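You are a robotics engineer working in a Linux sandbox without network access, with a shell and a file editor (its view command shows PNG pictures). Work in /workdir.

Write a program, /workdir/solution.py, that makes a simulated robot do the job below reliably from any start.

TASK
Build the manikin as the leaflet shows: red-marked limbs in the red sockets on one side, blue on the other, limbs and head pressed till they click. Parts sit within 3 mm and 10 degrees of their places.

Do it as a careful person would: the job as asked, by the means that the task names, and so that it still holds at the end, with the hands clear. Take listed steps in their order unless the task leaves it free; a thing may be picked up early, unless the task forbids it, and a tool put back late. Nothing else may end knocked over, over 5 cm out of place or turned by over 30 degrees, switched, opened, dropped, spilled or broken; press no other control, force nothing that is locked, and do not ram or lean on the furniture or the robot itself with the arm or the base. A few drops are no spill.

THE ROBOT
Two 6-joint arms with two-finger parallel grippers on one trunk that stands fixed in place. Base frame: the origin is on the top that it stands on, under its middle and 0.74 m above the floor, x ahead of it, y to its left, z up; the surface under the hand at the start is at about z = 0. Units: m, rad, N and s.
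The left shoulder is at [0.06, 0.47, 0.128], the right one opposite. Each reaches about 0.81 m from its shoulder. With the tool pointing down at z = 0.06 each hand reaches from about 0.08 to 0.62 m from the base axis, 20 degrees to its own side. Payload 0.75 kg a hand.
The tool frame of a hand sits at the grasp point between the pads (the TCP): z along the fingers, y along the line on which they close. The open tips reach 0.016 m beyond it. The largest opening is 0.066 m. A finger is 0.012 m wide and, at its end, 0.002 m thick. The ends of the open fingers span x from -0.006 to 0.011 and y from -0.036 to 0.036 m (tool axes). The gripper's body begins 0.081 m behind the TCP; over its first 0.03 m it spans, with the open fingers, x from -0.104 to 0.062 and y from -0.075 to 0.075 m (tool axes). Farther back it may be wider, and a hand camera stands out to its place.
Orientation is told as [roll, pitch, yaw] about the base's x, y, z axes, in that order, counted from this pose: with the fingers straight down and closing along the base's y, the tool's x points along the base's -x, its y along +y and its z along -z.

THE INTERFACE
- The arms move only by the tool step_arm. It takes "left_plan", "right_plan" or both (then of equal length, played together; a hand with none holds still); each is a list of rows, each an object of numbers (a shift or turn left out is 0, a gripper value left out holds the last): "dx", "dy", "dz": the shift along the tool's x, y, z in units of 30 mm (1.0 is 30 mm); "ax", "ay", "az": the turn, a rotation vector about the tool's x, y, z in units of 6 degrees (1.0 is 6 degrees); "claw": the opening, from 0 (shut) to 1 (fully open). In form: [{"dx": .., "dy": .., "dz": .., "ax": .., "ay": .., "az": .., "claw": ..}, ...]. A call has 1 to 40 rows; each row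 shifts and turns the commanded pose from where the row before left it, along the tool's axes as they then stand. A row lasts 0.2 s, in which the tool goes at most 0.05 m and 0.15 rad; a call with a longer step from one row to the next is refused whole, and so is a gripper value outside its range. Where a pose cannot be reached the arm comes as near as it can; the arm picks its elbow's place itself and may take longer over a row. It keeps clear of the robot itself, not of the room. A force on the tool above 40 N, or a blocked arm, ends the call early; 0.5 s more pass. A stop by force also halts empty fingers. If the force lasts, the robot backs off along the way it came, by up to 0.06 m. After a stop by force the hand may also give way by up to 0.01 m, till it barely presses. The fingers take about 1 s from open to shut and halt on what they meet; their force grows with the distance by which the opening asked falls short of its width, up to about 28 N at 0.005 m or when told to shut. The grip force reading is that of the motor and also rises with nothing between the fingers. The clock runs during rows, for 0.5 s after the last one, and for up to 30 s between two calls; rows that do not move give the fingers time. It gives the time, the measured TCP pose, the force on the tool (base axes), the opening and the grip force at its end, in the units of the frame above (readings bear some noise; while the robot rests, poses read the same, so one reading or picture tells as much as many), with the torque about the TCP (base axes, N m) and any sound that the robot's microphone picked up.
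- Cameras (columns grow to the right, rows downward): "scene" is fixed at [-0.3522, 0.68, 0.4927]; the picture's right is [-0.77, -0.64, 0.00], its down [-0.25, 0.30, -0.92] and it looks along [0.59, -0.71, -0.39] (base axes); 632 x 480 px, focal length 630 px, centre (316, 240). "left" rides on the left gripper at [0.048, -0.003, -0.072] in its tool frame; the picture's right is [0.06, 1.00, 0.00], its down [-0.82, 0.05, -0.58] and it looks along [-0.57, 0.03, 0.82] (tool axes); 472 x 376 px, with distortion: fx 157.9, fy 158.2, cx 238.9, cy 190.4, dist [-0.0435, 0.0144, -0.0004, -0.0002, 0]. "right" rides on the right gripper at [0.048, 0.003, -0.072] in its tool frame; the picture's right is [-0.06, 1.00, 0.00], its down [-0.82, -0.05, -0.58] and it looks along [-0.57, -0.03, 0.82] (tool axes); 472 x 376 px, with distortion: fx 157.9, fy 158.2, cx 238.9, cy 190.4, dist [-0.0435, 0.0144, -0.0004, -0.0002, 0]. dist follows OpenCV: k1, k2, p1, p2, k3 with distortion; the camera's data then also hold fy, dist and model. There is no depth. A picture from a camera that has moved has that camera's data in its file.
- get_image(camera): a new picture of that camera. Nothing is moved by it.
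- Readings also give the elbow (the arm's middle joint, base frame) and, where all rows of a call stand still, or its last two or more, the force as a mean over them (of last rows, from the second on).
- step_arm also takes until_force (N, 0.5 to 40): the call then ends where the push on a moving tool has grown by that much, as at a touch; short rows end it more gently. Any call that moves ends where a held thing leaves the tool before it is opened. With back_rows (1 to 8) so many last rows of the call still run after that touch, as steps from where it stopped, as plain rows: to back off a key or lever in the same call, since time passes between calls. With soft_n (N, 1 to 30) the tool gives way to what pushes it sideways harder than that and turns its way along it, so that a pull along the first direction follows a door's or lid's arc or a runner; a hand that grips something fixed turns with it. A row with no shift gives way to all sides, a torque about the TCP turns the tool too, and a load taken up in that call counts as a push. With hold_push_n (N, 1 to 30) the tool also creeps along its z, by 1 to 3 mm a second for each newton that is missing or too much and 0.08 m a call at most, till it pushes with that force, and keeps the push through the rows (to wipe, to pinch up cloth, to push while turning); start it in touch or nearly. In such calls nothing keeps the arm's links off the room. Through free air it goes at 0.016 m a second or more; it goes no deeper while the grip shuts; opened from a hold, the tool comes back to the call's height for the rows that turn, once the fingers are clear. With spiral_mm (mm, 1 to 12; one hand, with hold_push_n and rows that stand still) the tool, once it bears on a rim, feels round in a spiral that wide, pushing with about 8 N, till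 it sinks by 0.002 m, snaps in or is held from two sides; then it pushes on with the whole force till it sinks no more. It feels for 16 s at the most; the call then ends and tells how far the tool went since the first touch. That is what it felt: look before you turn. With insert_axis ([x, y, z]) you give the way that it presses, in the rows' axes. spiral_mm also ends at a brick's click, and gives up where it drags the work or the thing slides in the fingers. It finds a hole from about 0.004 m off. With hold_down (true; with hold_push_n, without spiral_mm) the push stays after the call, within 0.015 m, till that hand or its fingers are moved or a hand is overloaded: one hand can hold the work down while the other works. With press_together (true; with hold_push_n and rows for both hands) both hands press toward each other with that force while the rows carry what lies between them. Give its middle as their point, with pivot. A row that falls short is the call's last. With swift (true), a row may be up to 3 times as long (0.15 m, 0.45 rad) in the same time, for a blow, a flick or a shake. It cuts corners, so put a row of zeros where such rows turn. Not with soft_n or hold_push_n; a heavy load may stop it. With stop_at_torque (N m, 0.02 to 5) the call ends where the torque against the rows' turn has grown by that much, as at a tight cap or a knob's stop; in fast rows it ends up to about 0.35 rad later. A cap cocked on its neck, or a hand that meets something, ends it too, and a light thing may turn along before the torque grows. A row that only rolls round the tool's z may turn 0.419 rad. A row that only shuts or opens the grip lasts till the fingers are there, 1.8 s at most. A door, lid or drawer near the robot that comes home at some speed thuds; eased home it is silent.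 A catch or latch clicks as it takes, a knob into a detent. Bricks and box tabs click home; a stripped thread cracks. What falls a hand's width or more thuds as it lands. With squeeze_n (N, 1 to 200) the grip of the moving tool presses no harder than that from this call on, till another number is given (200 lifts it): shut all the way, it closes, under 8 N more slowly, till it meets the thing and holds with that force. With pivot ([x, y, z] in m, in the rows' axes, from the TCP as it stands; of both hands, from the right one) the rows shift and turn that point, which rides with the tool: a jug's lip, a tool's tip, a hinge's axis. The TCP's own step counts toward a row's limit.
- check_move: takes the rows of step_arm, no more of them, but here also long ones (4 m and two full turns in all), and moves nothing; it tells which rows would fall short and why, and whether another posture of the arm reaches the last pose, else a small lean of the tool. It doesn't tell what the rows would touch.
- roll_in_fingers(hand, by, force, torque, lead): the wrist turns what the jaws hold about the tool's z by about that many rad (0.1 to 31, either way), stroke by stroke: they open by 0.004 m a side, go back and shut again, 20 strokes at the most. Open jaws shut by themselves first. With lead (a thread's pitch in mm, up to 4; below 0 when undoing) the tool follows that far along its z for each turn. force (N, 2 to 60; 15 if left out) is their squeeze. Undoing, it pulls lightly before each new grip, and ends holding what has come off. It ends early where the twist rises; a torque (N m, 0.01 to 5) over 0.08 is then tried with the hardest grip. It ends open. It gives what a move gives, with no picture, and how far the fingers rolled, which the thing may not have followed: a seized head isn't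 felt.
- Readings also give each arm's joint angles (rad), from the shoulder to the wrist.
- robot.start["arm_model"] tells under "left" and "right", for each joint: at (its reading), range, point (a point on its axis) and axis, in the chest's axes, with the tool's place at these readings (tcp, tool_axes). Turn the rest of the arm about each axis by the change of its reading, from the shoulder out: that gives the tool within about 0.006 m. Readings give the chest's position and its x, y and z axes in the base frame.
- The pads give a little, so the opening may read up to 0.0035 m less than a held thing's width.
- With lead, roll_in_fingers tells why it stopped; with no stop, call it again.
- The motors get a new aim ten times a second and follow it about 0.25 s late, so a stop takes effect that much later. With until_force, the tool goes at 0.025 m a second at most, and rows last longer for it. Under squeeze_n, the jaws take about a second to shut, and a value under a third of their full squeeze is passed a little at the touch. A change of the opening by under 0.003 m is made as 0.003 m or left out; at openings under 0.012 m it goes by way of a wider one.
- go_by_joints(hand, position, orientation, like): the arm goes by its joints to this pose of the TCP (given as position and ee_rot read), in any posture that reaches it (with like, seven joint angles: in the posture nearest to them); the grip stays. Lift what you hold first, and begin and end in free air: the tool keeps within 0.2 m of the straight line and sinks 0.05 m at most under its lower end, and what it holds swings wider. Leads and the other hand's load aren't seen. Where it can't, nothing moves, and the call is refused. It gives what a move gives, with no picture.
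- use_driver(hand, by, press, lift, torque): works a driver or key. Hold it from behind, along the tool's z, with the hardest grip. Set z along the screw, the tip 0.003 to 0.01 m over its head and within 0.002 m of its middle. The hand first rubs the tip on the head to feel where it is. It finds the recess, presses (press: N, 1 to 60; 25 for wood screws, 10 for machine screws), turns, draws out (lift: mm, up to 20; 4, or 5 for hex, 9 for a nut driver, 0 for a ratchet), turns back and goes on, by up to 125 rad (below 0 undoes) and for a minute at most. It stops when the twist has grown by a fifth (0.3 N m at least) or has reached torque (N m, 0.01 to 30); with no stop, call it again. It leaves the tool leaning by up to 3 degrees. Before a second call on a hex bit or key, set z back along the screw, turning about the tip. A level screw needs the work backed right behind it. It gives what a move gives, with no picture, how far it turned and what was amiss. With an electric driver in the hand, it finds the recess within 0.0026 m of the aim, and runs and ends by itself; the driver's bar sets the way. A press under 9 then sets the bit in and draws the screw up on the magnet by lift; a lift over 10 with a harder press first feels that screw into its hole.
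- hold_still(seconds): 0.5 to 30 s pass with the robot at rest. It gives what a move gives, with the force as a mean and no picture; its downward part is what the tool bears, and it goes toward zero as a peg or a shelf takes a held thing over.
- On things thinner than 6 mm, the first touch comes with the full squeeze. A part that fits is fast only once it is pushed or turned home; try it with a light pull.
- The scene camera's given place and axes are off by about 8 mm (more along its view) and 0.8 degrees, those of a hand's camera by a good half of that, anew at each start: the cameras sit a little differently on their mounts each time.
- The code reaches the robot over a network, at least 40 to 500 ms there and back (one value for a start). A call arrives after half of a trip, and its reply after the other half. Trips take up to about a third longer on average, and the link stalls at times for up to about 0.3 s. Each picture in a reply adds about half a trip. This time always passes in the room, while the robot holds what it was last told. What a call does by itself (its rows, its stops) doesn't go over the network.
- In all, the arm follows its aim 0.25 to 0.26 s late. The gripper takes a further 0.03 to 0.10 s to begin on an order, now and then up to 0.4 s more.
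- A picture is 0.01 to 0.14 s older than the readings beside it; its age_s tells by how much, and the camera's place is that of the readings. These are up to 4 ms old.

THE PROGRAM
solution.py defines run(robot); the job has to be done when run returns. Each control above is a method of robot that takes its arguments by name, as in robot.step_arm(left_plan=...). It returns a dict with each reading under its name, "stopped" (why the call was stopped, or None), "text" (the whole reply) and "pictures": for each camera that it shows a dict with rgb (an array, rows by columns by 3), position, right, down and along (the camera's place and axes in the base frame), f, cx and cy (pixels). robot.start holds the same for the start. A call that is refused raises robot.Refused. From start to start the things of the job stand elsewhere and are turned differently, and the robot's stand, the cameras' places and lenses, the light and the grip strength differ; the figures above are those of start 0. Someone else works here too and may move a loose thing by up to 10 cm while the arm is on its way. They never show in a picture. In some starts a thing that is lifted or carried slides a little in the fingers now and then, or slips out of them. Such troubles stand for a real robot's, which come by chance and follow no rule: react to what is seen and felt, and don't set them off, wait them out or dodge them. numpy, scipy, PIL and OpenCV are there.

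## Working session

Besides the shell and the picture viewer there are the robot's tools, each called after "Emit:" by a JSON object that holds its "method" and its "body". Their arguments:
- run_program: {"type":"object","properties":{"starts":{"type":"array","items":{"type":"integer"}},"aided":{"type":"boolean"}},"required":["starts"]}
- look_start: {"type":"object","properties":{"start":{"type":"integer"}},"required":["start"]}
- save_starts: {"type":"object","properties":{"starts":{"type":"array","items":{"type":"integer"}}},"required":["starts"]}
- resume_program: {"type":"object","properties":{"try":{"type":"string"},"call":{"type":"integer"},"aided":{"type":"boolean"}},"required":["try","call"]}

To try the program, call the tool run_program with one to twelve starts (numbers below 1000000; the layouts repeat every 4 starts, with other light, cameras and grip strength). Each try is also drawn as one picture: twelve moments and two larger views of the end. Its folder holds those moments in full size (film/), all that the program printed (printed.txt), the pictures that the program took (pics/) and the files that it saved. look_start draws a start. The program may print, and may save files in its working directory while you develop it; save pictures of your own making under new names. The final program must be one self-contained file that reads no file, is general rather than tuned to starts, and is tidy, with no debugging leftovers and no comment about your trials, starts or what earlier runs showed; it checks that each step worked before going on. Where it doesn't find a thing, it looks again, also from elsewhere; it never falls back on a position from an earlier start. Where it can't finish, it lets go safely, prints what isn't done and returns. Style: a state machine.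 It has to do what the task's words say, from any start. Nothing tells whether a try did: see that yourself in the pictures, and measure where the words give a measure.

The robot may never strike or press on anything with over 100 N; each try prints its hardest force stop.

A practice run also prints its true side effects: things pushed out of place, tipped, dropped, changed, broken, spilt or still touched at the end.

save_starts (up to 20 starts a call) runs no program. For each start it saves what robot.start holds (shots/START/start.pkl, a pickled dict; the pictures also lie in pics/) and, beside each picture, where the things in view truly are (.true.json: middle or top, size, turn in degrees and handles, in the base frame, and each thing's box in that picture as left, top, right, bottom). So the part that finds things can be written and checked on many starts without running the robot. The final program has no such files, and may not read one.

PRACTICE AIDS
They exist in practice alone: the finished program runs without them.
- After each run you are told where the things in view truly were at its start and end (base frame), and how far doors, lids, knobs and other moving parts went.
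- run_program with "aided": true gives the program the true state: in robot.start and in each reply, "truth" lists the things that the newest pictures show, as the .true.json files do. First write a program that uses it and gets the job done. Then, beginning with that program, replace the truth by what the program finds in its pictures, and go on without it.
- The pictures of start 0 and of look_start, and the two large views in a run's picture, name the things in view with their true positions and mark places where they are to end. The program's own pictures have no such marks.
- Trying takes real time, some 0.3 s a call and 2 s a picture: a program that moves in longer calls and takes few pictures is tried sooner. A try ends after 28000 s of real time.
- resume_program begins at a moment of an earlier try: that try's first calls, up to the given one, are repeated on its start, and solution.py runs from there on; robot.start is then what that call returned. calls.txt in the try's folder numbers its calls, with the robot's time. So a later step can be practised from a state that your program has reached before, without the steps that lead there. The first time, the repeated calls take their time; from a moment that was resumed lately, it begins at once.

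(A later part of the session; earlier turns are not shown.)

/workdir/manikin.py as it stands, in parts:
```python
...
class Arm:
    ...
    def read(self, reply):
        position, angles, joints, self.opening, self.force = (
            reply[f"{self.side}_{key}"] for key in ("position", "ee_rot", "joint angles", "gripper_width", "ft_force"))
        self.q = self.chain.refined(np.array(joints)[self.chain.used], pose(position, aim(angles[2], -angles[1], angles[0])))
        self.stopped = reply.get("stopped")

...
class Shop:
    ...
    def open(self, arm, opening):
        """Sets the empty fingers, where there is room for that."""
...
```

View /workdir/runs/063_start119/film.png

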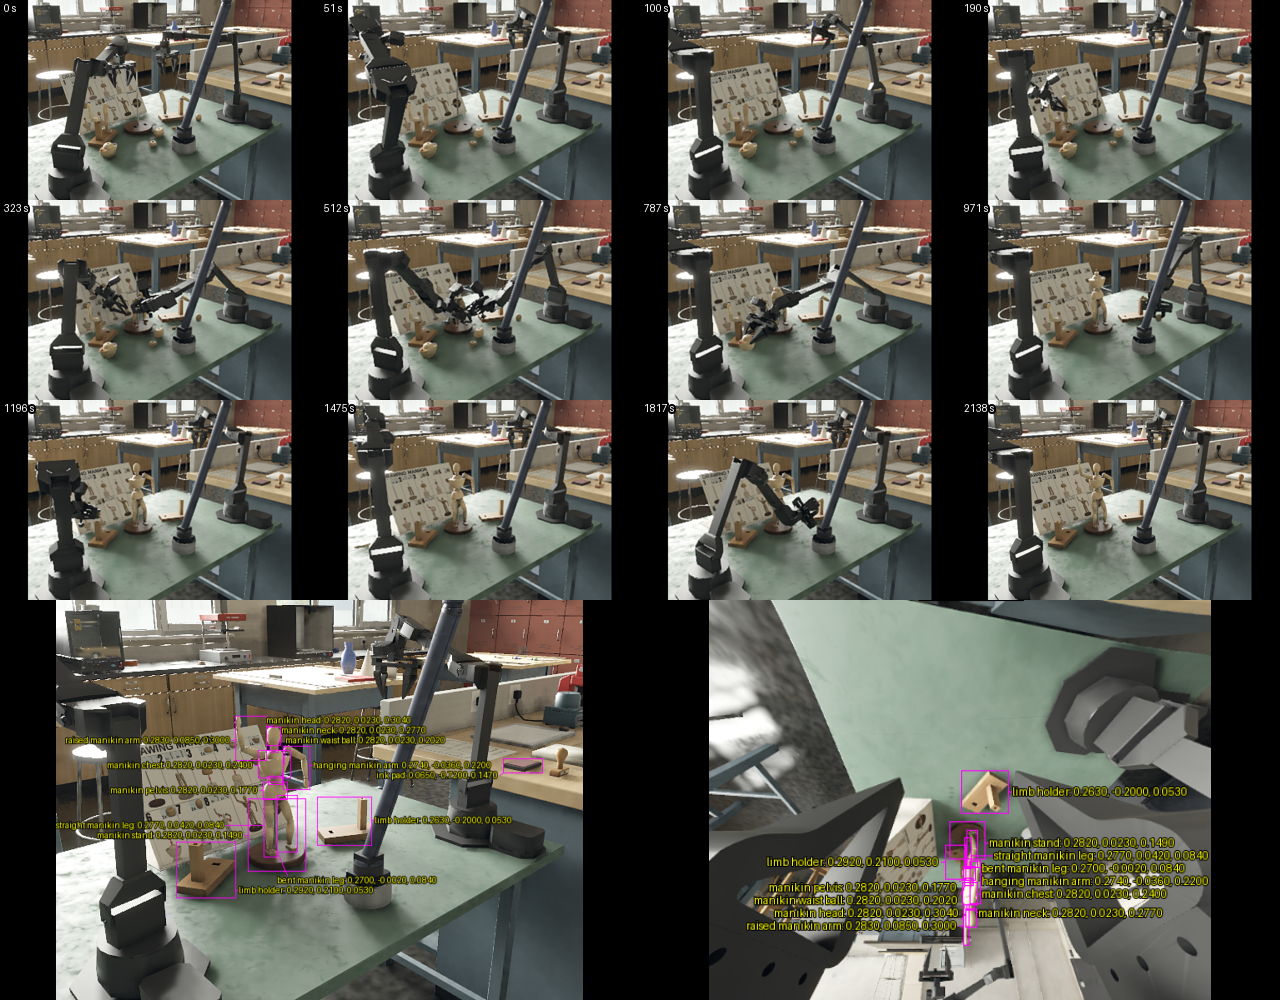

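Emit:
{"method": "run_program", "body": {"starts": [125,126,127,128,129,130,131,132]}}

```text
start 125: the program ran to its end; ended at 1726 s after 852 calls; force stops 0; side effects: none; picture: runs/064_start125/film.png
truly, at the start (base frame, m): manikin stand middle [0.299, 0.053, 0.149], turned -72.0 degrees; manikin pelvis middle [0.15, 0.027, 0.016], turned -83.0 degrees; manikin chest middle [0.039, 0.165, 0.029], turned -53.0 degrees; manikin neck middle [0.131, -0.047, 0.008], turned -103.0 degrees; straight manikin leg middle [0.332, 0.247, 0.084], turned -69.0 degrees; bent manikin leg middle [0.338, -0.088, 0.084], turned -121.0 degrees; raised manikin arm middle [0.293, 0.356, 0.15], turned -69.0 degrees; hanging manikin arm middle [0.267, -0.188, 0.07], turned -121.0 degrees; manikin head middle [0.048, -0.128, 0.02], turned -117.0 degrees; leaflet middle [0.532, 0.031, 0.133], turned -88.0 degrees; limb holder middle [0.306, -0.135, 0.053], turned -121.0 degrees; limb holder middle [0.318, 0.29, 0.053], turned -69.0 degrees
truly, at the end (base frame, m): manikin stand middle [0.298, 0.053, 0.149], turned -72.0 degrees; manikin pelvis middle [0.298, 0.053, 0.177], turned -72.0 degrees; manikin waist ball middle [0.298, 0.052, 0.202], turned 21.0 degrees; manikin chest middle [0.298, 0.053, 0.24], turned -72.0 degrees; manikin neck middle [0.298, 0.053, 0.277], turned -10.0 degrees; straight manikin leg middle [0.286, 0.069, 0.084], turned -74.0 degrees; bent manikin leg middle [0.296, 0.025, 0.084], turned -74.0 degrees; raised manikin arm middle [0.279, 0.112, 0.299], turned -72.0 degrees; hanging manikin arm middle [0.311, -0.006, 0.22], turned -72.0 degrees; manikin head middle [0.298, 0.053, 0.304], turned 96.0 degrees; limb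 holder middle [0.318, 0.291, 0.053], turned -69.0 degrees
Trouble: the red arm does not stand as it seemed to

start 126: the program ran to its end; ended at 1394 s after 701 calls; force stops 0; side effects: none; picture: runs/064_start126/film.png
truly, at the start (base frame, m): manikin stand middle [0.24, -0.018, 0.149], turned -97.0 degrees; manikin pelvis middle [0.111, -0.026, 0.016], turned -107.0 degrees; manikin waist ball middle [0.105, 0.062, 0.009], turned -103.0 degrees; manikin chest middle [0.016, 0.186, 0.029], turned -102.0 degrees; manikin neck middle [0.025, -0.164, 0.008], turned -94.0 degrees; straight manikin leg middle [0.206, 0.203, 0.084], turned -107.0 degrees; bent manikin leg middle [0.232, -0.179, 0.084], turned -103.0 degrees; raised manikin arm middle [0.242, 0.313, 0.15], turned -107.0 degrees; hanging manikin arm middle [0.197, -0.297, 0.07], turned -103.0 degrees; manikin head middle [0.032, -0.23, 0.02], turned -91.0 degrees; limb holder middle [0.218, -0.235, 0.053], turned -103.0 degrees; limb holder middle [0.222, 0.245, 0.053], turned -107.0 degrees; leaflet middle [0.443, 0.067, 0.133], turned -92.0 degrees
truly, at the end (base frame, m): manikin stand middle [0.24, -0.018, 0.149], turned -97.0 degrees; manikin pelvis middle [0.24, -0.018, 0.177], turned -96.0 degrees; manikin waist ball middle [0.24, -0.018, 0.202], turned -48.0 degrees; manikin chest middle [0.24, -0.018, 0.24], turned -97.0 degrees; manikin neck middle [0.241, -0.018, 0.277], turned 92.0 degrees; straight manikin leg middle [0.236, 0.002, 0.084], turned -96.0 degrees; bent manikin leg middle [0.227, -0.042, 0.084], turned -96.0 degrees; raised manikin arm middle [0.248, 0.044, 0.3], turned -97.0 degrees; hanging manikin arm middle [0.227, -0.076, 0.22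], turned -97.0 degrees; manikin head middle [0.24, -0.017, 0.305], turned 9.0 degrees; limb holder middle [0.22, 0.246, 0.053], turned -108.0 degrees; limb holder middle [0.218, -0.235, 0.053], turned -104.0 degrees

start 127: the program ran to its end; ended at 1258 s after 775 calls; force stops 0; side effects: none; picture: runs/064_start127/film.png
truly, at the start (base frame, m): manikin stand middle [0.282, 0.024, 0.149], turned -93.0 degrees; manikin pelvis middle [0.166, -0.008, 0.016], turned -77.0 degrees; manikin waist ball middle [0.108, 0.078, 0.009], turned -115.0 degrees; manikin chest middle [0.154, 0.269, 0.029], turned -79.0 degrees; manikin neck middle [0.164, -0.104, 0.008], turned -115.0 degrees; straight manikin leg middle [0.316, 0.171, 0.084], turned -56.0 degrees; bent manikin leg middle [0.287, -0.147, 0.084], turned -114.0 degrees; raised manikin arm middle [0.254, 0.268, 0.15], turned -56.0 degrees; hanging manikin arm middle [0.231, -0.256, 0.07], turned -114.0 degrees; manikin head middle [0.152, -0.272, 0.02], turned -74.0 degrees; leaflet middle [0.509, 0.065, 0.133], turned -87.0 degrees; limb holder middle [0.293, 0.209, 0.053], turned -56.0 degrees; limb holder middle [0.262, -0.198, 0.053], turned -114.0 degrees
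truly, at the end (base frame, m): manikin stand middle [0.282, 0.024, 0.149], turned -94.0 degrees; manikin pelvis middle [0.283, 0.024, 0.177], turned -93.0 degrees; manikin waist ball middle [0.282, 0.023, 0.202], turned -45.0 degrees; manikin chest middle [0.283, 0.024, 0.24], turned -96.0 degrees; manikin neck middle [0.283, 0.024, 0.277], turned -138.0 degrees; straight manikin leg middle [0.278, 0.043, 0.084], turned -94.0 degrees; bent manikin leg middle [0.27, -0.001, 0.084], turned -95.0 degrees; raised manikin arm middle [0.288, 0.086, 0.299], turned -95.0 degrees; hanging manikin arm middle [0.272, -0.035, 0.221], turned -93.0 degrees; manikin head middle [0.282, 0.023, 0.305], turned 42.0 degrees; ink pad middle [0.065, -0.72, 0.147], turned -90.0 degrees; limb holder middle [0.291, 0.209, 0.053], turned -56.0 degrees; limb holder middle [0.263, -0.198, 0.053], turned -114.0 degrees

start 128: the program ran to its end; ended at 1470 s after 757 calls; force stops 0; side effects: none; picture: runs/064_start128/film.png
truly, at the start (base frame, m): manikin stand middle [0.22, 0.08, 0.149], turned -89.0 degrees; manikin pelvis middle [0.131, -0.045, 0.016], turned -117.0 degrees; manikin waist ball middle [0.079, 0.071, 0.009], turned -81.0 degrees; manikin chest middle [0.04, 0.226, 0.029], turned -58.0 degrees; manikin neck middle [0.156, -0.145, 0.008], turned -112.0 degrees; straight manikin leg middle [0.27, 0.218, 0.084], turned -85.0 degrees; bent manikin leg middle [0.244, -0.094, 0.084], turned -91.0 degrees; raised manikin arm middle [0.261, 0.333, 0.15], turned -85.0 degrees; hanging manikin arm middle [0.235, -0.216, 0.07], turned -91.0 degrees; manikin head middle [0.047, -0.185, 0.02], turned -123.0 degrees; leaflet middle [0.485, 0.155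, 0.133], turned -88.0 degrees; limb holder middle [0.242, -0.151, 0.053], turned -91.0 degrees; limb holder middle [0.268, 0.263, 0.053], turned -85.0 degrees
truly, at the end (base frame, m): manikin stand middle [0.22, 0.08, 0.149], turned -89.0 degrees; manikin pelvis middle [0.221, 0.08, 0.177], turned -88.0 degrees; manikin waist ball middle [0.22, 0.08, 0.202], turned -44.0 degrees; manikin chest middle [0.22, 0.08, 0.24], turned -87.0 degrees; manikin neck middle [0.22, 0.08, 0.277], turned -97.0 degrees; straight manikin leg middle [0.214, 0.099, 0.084], turned -89.0 degrees; bent manikin leg middle [0.21, 0.055, 0.084], turned -88.0 degrees; raised manikin arm middle [0.219, 0.142, 0.299], turned -90.0 degrees; hanging manikin arm middle [0.218, 0.02, 0.22], turned -86.0 degrees; manikin head middle [0.22, 0.08, 0.304], turned 100.0 degrees; limb holder middle [0.268, 0.264, 0.053], turned -84.0 degrees; ink pad middle [0.065, -0.72, 0.147], turned -90.0 degrees; leaflet middle [0.485, 0.155, 0.133], turned -88.0 degrees

start 129: the program ran to its end; ended at 1458 s after 960 calls; force stops 0; side effects: none; picture: runs/064_start129/film.png
truly, at the start (base frame, m): manikin stand middle [0.299, 0.053, 0.149], turned -72.0 degrees; manikin pelvis middle [0.15, 0.027, 0.016], turned -83.0 degrees; manikin chest middle [0.039, 0.165, 0.029], turned -53.0 degrees; manikin neck middle [0.131, -0.047, 0.008], turned -103.0 degrees; straight manikin leg middle [0.332, 0.247, 0.084], turned -69.0 degrees; bent manikin leg middle [0.338, -0.088, 0.084], turned -121.0 degrees; raised manikin arm middle [0.293, 0.356, 0.15], turned -69.0 degrees; hanging manikin arm middle [0.267, -0.188, 0.07], turned -121.0 degrees; manikin head middle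 [0.048, -0.128, 0.02], turned -117.0 degrees; limb holder middle [0.306, -0.135, 0.053], turned -121.0 degrees; leaflet middle [0.532, 0.031, 0.133], turned -88.0 degrees; limb holder middle [0.318, 0.29, 0.053], turned -69.0 degrees
truly, at the end (base frame, m): manikin stand middle [0.299, 0.052, 0.149], turned -71.0 degrees; manikin pelvis middle [0.299, 0.052, 0.177], turned -71.0 degrees; manikin waist ball middle [0.299, 0.052, 0.202], turned -6.0 degrees; manikin chest middle [0.299, 0.052, 0.24], turned -72.0 degrees; manikin neck middle [0.298, 0.052, 0.277], turned -5.0 degrees; straight manikin leg middle [0.287, 0.068, 0.084], turned -72.0 degrees; bent manikin leg middle [0.297, 0.025, 0.084], turned -72.0 degrees; raised manikin arm middle [0.28, 0.112, 0.299], turned -73.0 degrees; hanging manikin arm middle [0.311, -0.006, 0.22], turned -72.0 degrees; manikin head middle [0.298, 0.052, 0.304], turned 105.0 degrees; limb holder middle [0.318, 0.291, 0.053], turned -69.0 degrees; ink pad middle [0.065, -0.72, 0.147], turned -90.0 degrees

start 130: the program ran to its end; ended at 2198 s after 1053 calls; force stops 0; side effects: none; picture: runs/064_start130/film.png
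truly, at the start (base frame, m): manikin stand middle [0.24, -0.018, 0.149], turned -97.0 degrees; manikin pelvis middle [0.111, -0.026, 0.016], turned -107.0 degrees; manikin waist ball middle [0.105, 0.062, 0.009], turned -103.0 degrees; manikin chest middle [0.016, 0.186, 0.029], turned -102.0 degrees; manikin neck middle [0.025, -0.164, 0.008], turned -94.0 degrees; straight manikin leg middle [0.206, 0.203, 0.084], turned -107.0 degrees; bent manikin leg middle [0.232, -0.179, 0.084], turned -103.0 degrees; raised manikin arm middle [0.242, 0.313, 0.15], turned -107.0 degrees; hanging manikin arm middle [0.197, -0.297, 0.07], turned -103.0 degrees; manikin head middle [0.032, -0.23, 0.02], turned -91.0 degrees; limb holder middle [0.218, -0.235, 0.053], turned -103.0 degrees; limb holder middle [0.222, 0.245, 0.053], turned -107.0 degrees; leaflet middle [0.443, 0.067, 0.133], turned -92.0 degrees
truly, at the end (base frame, m): manikin stand middle [0.24, -0.017, 0.149], turned -97.0 degrees; manikin pelvis middle [0.24, -0.017, 0.177], turned -100.0 degrees; manikin waist ball middle [0.24, -0.017, 0.202], turned -43.0 degrees; manikin chest middle [0.24, -0.017, 0.24], turned -96.0 degrees; manikin neck middle [0.24, -0.016, 0.277], turned 102.0 degrees; straight manikin leg middle [0.236, 0.003, 0.084], turned -98.0 degrees; bent manikin leg middle [0.227, -0.041, 0.084], turned -97.0 degrees; raised manikin arm middle [0.247, 0.045, 0.299], turned -97.0 degrees; hanging manikin arm middle [0.227, -0.075, 0.221], turned -96.0 degrees; manikin head middle [0.24, -0.017, 0.304], turned 25.0 degrees; limb holder middle [0.222, 0.245, 0.053], turned -107.0 degrees; limb holder middle [0.218, -0.235, 0.053], turned -104.0 degrees
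Trouble: the left hand has missed the blue leg
Trouble: the pelvis has slipped out of the fingers

start 131: the program ran to its end; ended at 1510 s after 964 calls; force stops 0; side effects: none; picture: runs/064_start131/film.png
truly, at the start (base frame, m): manikin stand middle [0.282, 0.024, 0.149], turned -93.0 degrees; manikin pelvis middle [0.166, -0.008, 0.016], turned -77.0 degrees; manikin waist ball middle [0.108, 0.078, 0.009], turned -115.0 degrees; manikin chest middle [0.154, 0.269, 0.029], turned -79.0 degrees; manikin neck middle [0.164, -0.104, 0.008], turned -115.0 degrees; straight manikin leg middle [0.316, 0.171, 0.084], turned -56.0 degrees; bent manikin leg middle [0.287, -0.147, 0.084], turned -114.0 degrees; raised manikin arm middle [0.254, 0.268, 0.15], turned -56.0 degrees; hanging manikin arm middle [0.231, -0.256, 0.07], turned -114.0 degrees; manikin head middle [0.152, -0.272, 0.02], turned -74.0 degrees; leaflet middle [0.509, 0.065, 0.133], turned -87.0 degrees; limb holder middle [0.262, -0.198, 0.053], turned -114.0 degrees; limb holder middle [0.293, 0.209, 0.053], turned -56.0 degrees
truly, at the end (base frame, m): manikin stand middle [0.282, 0.023, 0.149], turned -94.0 degrees; manikin pelvis middle [0.282, 0.023, 0.177], turned -91.0 degrees; manikin waist ball middle [0.282, 0.023, 0.202], turned -54.0 degrees; manikin chest middle [0.282, 0.023, 0.24], turned -92.0 degrees; manikin neck middle [0.282, 0.024, 0.277], turned -153.0 degrees; straight manikin leg middle [0.277, 0.043, 0.084], turned -93.0 degrees; bent manikin leg middle [0.27, -0.001, 0.084], turned -94.0 degrees; raised manikin arm middle [0.284, 0.085, 0.3], turned -92.0 degrees; hanging manikin arm middle [0.273, -0.036, 0.22], turned -93.0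 degrees; manikin head middle [0.282, 0.024, 0.304], turned 80.0 degrees; ink pad middle [0.065, -0.72, 0.147], turned -90.0 degrees; limb holder middle [0.292, 0.209, 0.053], turned -57.0 degrees; limb holder middle [0.262, -0.198, 0.053], turned -114.0 degrees

start 132: the program ran to its end; ended at 1884 s after 1048 calls; force stops 0; side effects: none; picture: runs/064_start132/film.png
truly, at the start (base frame, m): manikin stand middle [0.22, 0.08, 0.149], turned -89.0 degrees; manikin pelvis middle [0.131, -0.045, 0.016], turned -117.0 degrees; manikin waist ball middle [0.079, 0.071, 0.009], turned -81.0 degrees; manikin chest middle [0.04, 0.226, 0.029], turned -58.0 degrees; manikin neck middle [0.156, -0.145, 0.008], turned -112.0 degrees; straight manikin leg middle [0.27, 0.218, 0.084], turned -85.0 degrees; bent manikin leg middle [0.244, -0.094, 0.084], turned -91.0 degrees; raised manikin arm middle [0.261, 0.333, 0.15], turned -85.0 degrees; hanging manikin arm middle [0.235, -0.216, 0.07], turned -91.0 degrees; manikin head middle [0.047, -0.185, 0.02], turned -123.0 degrees; leaflet middle [0.485, 0.155, 0.133], turned -88.0 degrees; limb holder middle [0.242, -0.151, 0.053], turned -91.0 degrees; limb holder middle [0.268, 0.263, 0.053], turned -85.0 degrees
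truly, at the end (base frame, m): manikin stand middle [0.22, 0.081, 0.149], turned -90.0 degrees; manikin pelvis middle [0.22, 0.081, 0.177], turned -88.0 degrees; manikin waist ball middle [0.221, 0.08, 0.202], turned -61.0 degrees; manikin chest middle [0.22, 0.08, 0.24], turned -91.0 degrees; manikin neck middle [0.221, 0.08, 0.277], turned -169.0 degrees; straight manikin leg middle [0.214, 0.1, 0.084], turned -91.0 degrees; bent manikin leg middle [0.21, 0.055, 0.084], turned -91.0 degrees; raised manikin arm middle [0.22, 0.142, 0.3], turned -90.0 degrees; hanging manikin arm middle [0.213, 0.021, 0.22], turned -92.0 degrees; manikin head middle [0.22, 0.081, 0.304], turned 94.0 degrees; limb holder middle [0.268, 0.264, 0.053], turned -84.0 degrees; ink pad middle [0.065, -0.72, 0.147], turned -90.0 degrees; leaflet middle [0.485, 0.155, 0.133], turned -88.0 degrees
```

```bash
cd /workdir && md5sum solution.py solution_v6.py runs/064_start132/solution.py; python meas.py <<'E'
125;298 53 149 -72;298 53 177 -72;298 52 202 21;298 53 240 -72;298 53 277 -10;286 69 84 -74;296 25 84 -74;279 112 299 -72;311 -6 220 -72;298 53 304 96
126;240 -18 149 -97;240 -18 177 -96;240 -18 202 -48;240 -18 240 -97;241 -18 277 92;236 2 84 -96;227 -42 84 -96;248 44 300 -97;227 -76 220 -97;240 -17 305 9
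127;282 24 149 -94;283 24 177 -93;282 23 202 -45;283 24 240 -96;283 24 277 -138;278 43 84 -94;270 -1 84 -95;288 86 299 -95;272 -35 221 -93;282 23 305 42
128;220 80 149 -89;221 80 177 -88;220 80 202 -44;220 80 240 -87;220 80 277 -97;214 99 84 -89;210 55 84 -88;219 142 299 -90;218 20 220 -86;220 80 304 100
129;299 52 149 -71;299 52 177 -71;299 52 202 -6;299 52 240 -72;298 52 277 -5;287 68 84 -72;297 25 84 -72;280 112 299 -73;311 -6 220 -72;298 52 304 105
130;240 -17 149 -97;240 -17 177 -100;240 -17 202 -43;240 -17 240 -96;240 -16 277 102;236 3 84 -98;227 -41 84 -97;247 45 299 -97;227 -75 221 -96;240 -17 304 25
131;282 23 149 -94;282 23 177 -91;282 23 202 -54;282 23 240 -92;282 24 277 -153;277 43 84 -93;270 -1 84 -94;284 85 300 -92;273 -36 220 -93;282 24 304 80
132;220 81 149 -90;220 81 177 -88;221 80 202 -61;220 80 240 -91;221 80 277 -169;214 100 84 -91;210 55 84 -91;220 142 300 -90;213 21 220 -92;220 81 304 94
E
cat meas.py; grep -l "Not done" runs/06[34]*/printed.txt; grep -n "open(\|pickle\|truth\|print(" solution.py
```

```text
5b69b63f11d3ae8129d9bd75c117bd0a  solution.py
5b69b63f11d3ae8129d9bd75c117bd0a  solution_v6.py
5b69b63f11d3ae8129d9bd75c117bd0a  runs/064_start132/solution.py
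125 worst 1.3 mm (blue arm), 2 deg (red leg)
126 worst 1.4 mm (head), 1 deg (pelvis)
127 worst 1.8 mm (red arm), 2 deg (chest)
128 worst 3.6 mm (blue arm), 3 deg (blue arm)
129 worst 1.9 mm (red arm), 2 deg (red arm)
130 worst 1.2 mm (blue arm), 3 deg (pelvis)
131 worst 2.4 mm (red arm), 3 deg (pelvis)
132 worst 1.5 mm (neck), 2 deg (pelvis)
# end states (mm, deg) as told after each run -> offsets from the places, in the stand's frame
import numpy as np,sys
from manikin import *
N='pelvis,waist,chest,neck,red leg,blue leg,red arm,blue arm,head'.split(',')
NOM=dict(zip(N,[(0,0,176.5),(0,0,202),(0,0,240),(0,0,276.5),(-19.3,-6.3,84),(25,-10.4,84),(-62,0,299.5),(59,-6.5,220),(0,0,304)]))
for line in sys.stdin:
    s,*rows=line.split(';'); rows=np.array([r.split() for r in rows],float); st=rows[0]
    off={n:(norm(rot(UP*-st[3]*DEG)@np.r_[r[:2]-st[:2],r[2]]-NOM[n]),0 if n in ROUND else abs(wrap((r[3]-st[3])*DEG)/DEG)) for n,r in zip(N,rows[1:])}
    a=max(off,key=lambda n:off[n][0]); b=max(off,key=lambda n:off[n][1]); print(s,'worst %.1f mm (%s), %.0f deg (%s)'%(off[a][0],a,off[b][1],b))
423:    """An arm with its camera: what the readings say, and how the truth differs from that."""
1733:    def open(self, arm, opening):
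1746:        self.open(arm, FULL_OPENING)
1756:        self.open(arm, FULL_OPENING)
1814:            print("Not done:", line)
1817:        print(f"Trouble: {trouble}")
1938:        self.open(arm, self.grasp.opening)
2117:            print(f"Trouble: the {arm.side} hand has missed the {self.name}")
2258:        self.open(arm, opening)
```

View /workdir/runs/064_start130/film.png

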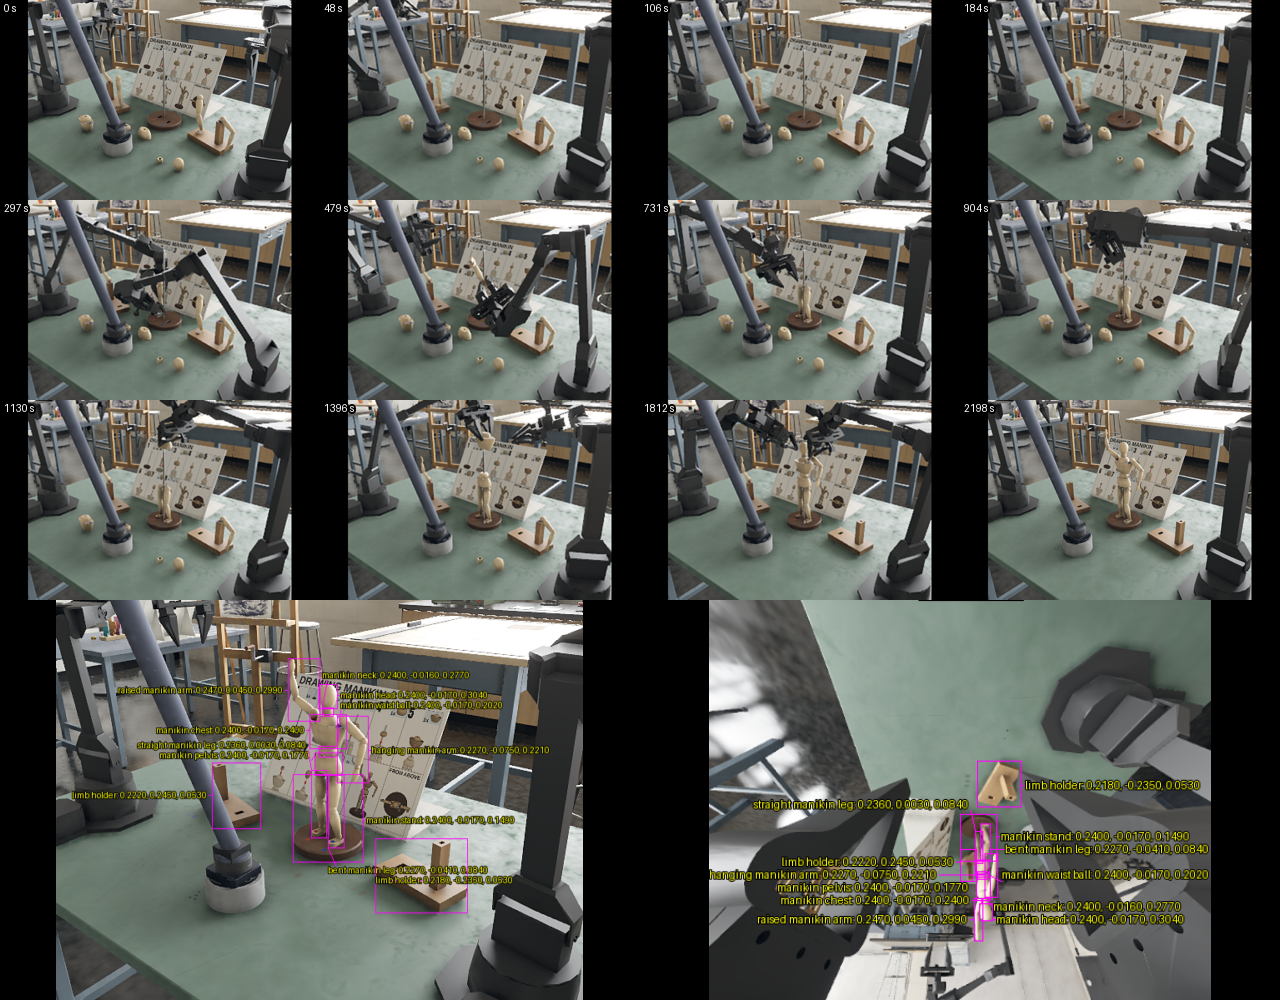

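```bash
cd /workdir; cat sheet.py; sed -n 100,103p runs/064_start130/calls.txt | cut -c1-160; python - <<'E'
import re
for run in('064_start130','063_start119'):
    L=open(f'/workdir/runs/{run}/calls.txt').read().splitlines()
    print(run,[l[:18] for l in L if 'squeeze' in l])
E
```

```text
import sys,glob,os,cv2,numpy as np
def pics(run):
    C=[(int(l.split()[0]),float(l.split()[1])) for l in open(f'runs/{run}/calls.txt') if 'get_image' in l]
    F=[f for n,f in sorted((int(os.path.basename(f).split('_')[0]),f) for f in glob.glob(f'runs/{run}/pics/*.png')) if n]
    assert len(C)==len(F),(len(C),len(F)); return [(*c,f) for c,f in zip(C,F)]
if __name__=='__main__':
    run,t0,t1,step=sys.argv[1],float(sys.argv[2]),float(sys.argv[3]),int(sys.argv[4]); side=sys.argv[5] if len(sys.argv)>5 else ''
    F=[x for x in pics(run) if t0<=x[1]<=t1 and x[2].endswith(side+'.png')][::step]; ims=[]; big=len(F)<=12
    for n,t,f in F[:48]:
        im=np.ascontiguousarray(cv2.resize(cv2.imread(f),(472,376) if big else (236,188),interpolation=cv2.INTER_AREA)[::-1,::-1]); cv2.putText(im,'%d %s %.0fs'%(n,f.split('_')[-1][0],t),(2,14),0,.5,(0,255,255),1); ims.append(im)
    c=4 if big else 8 if len(ims)>30 else 6
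    while len(ims)%c: ims.append(ims[0]*0)
    cv2.imwrite('v/sheet.png',np.vstack([np.hstack(ims[i:i+c]) for i in range(0,len(ims),c)])); print(len(F))
100 218.7 s get_image
101 219.4 s get_image
102 221.3 s step_arm
103 221.7 s get_image
064_start130 []
063_start119 []
```

```bash
cd /workdir && python sheet.py 064_start130 760 1040 1 right && cp v/sheet.png v/s130.png; python sheet.py 063_start119 1150 1760 2 left && cp v/sheet.png v/s119.png
```

```text
15
26
```

View /workdir/v/s130.png

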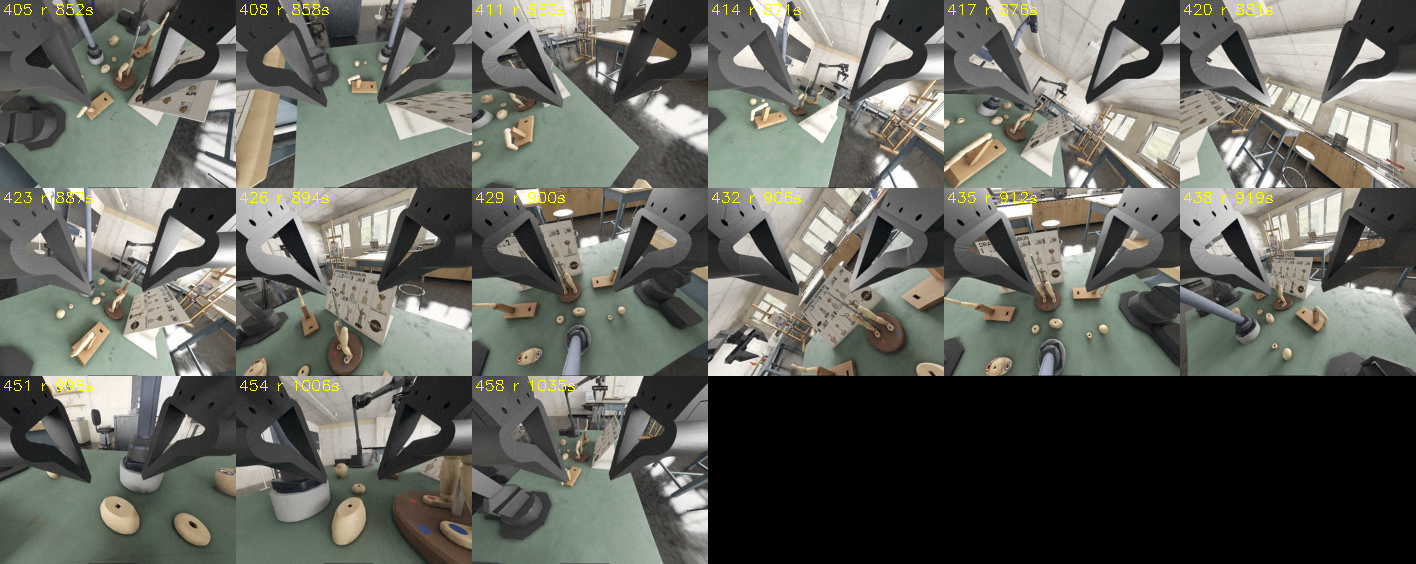

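View /workdir/v/s119.png

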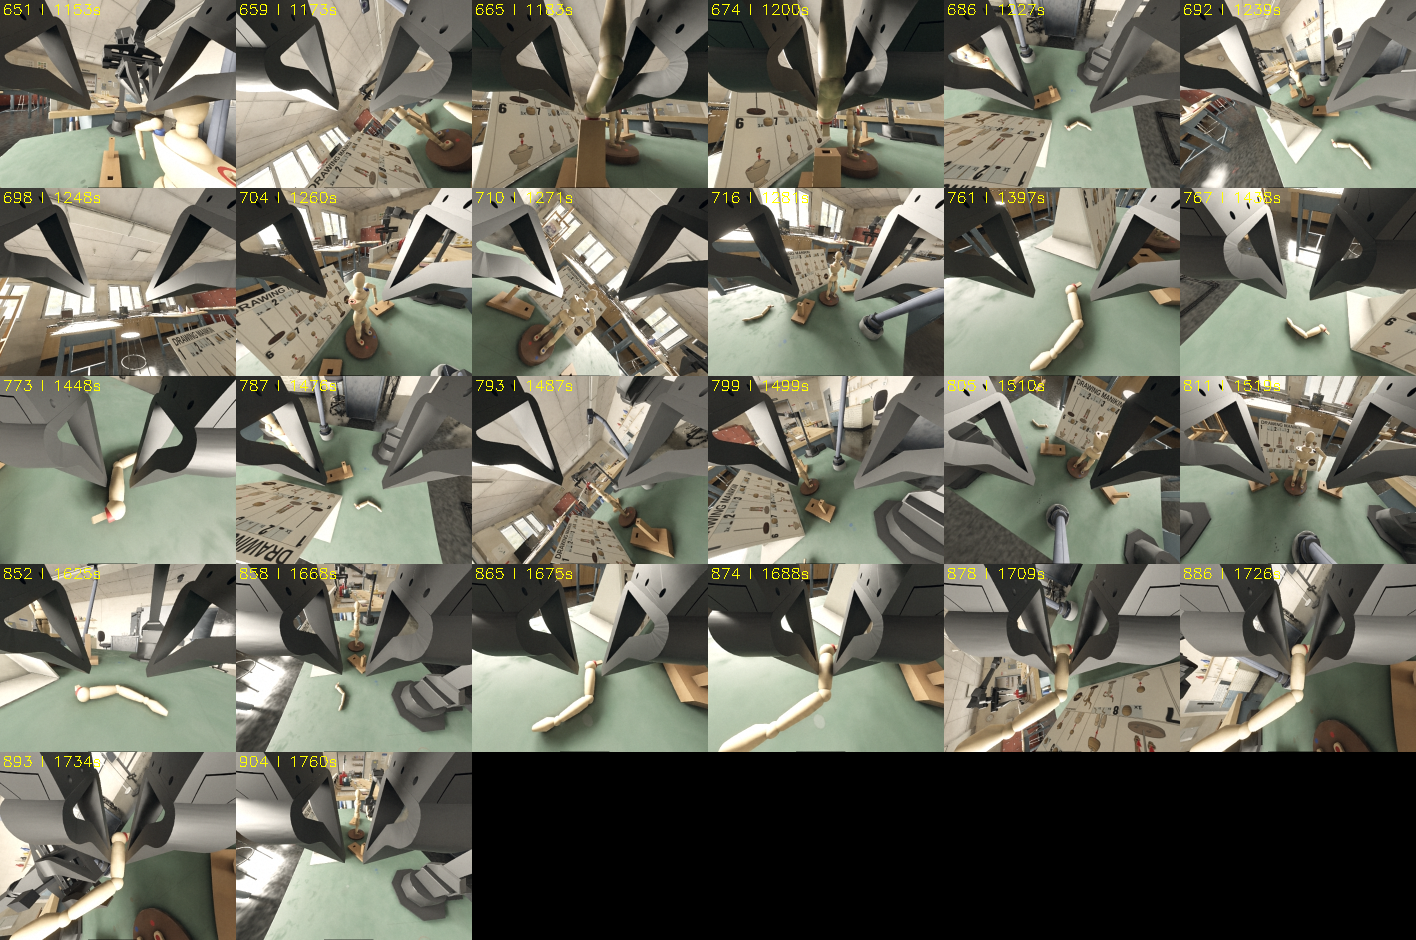

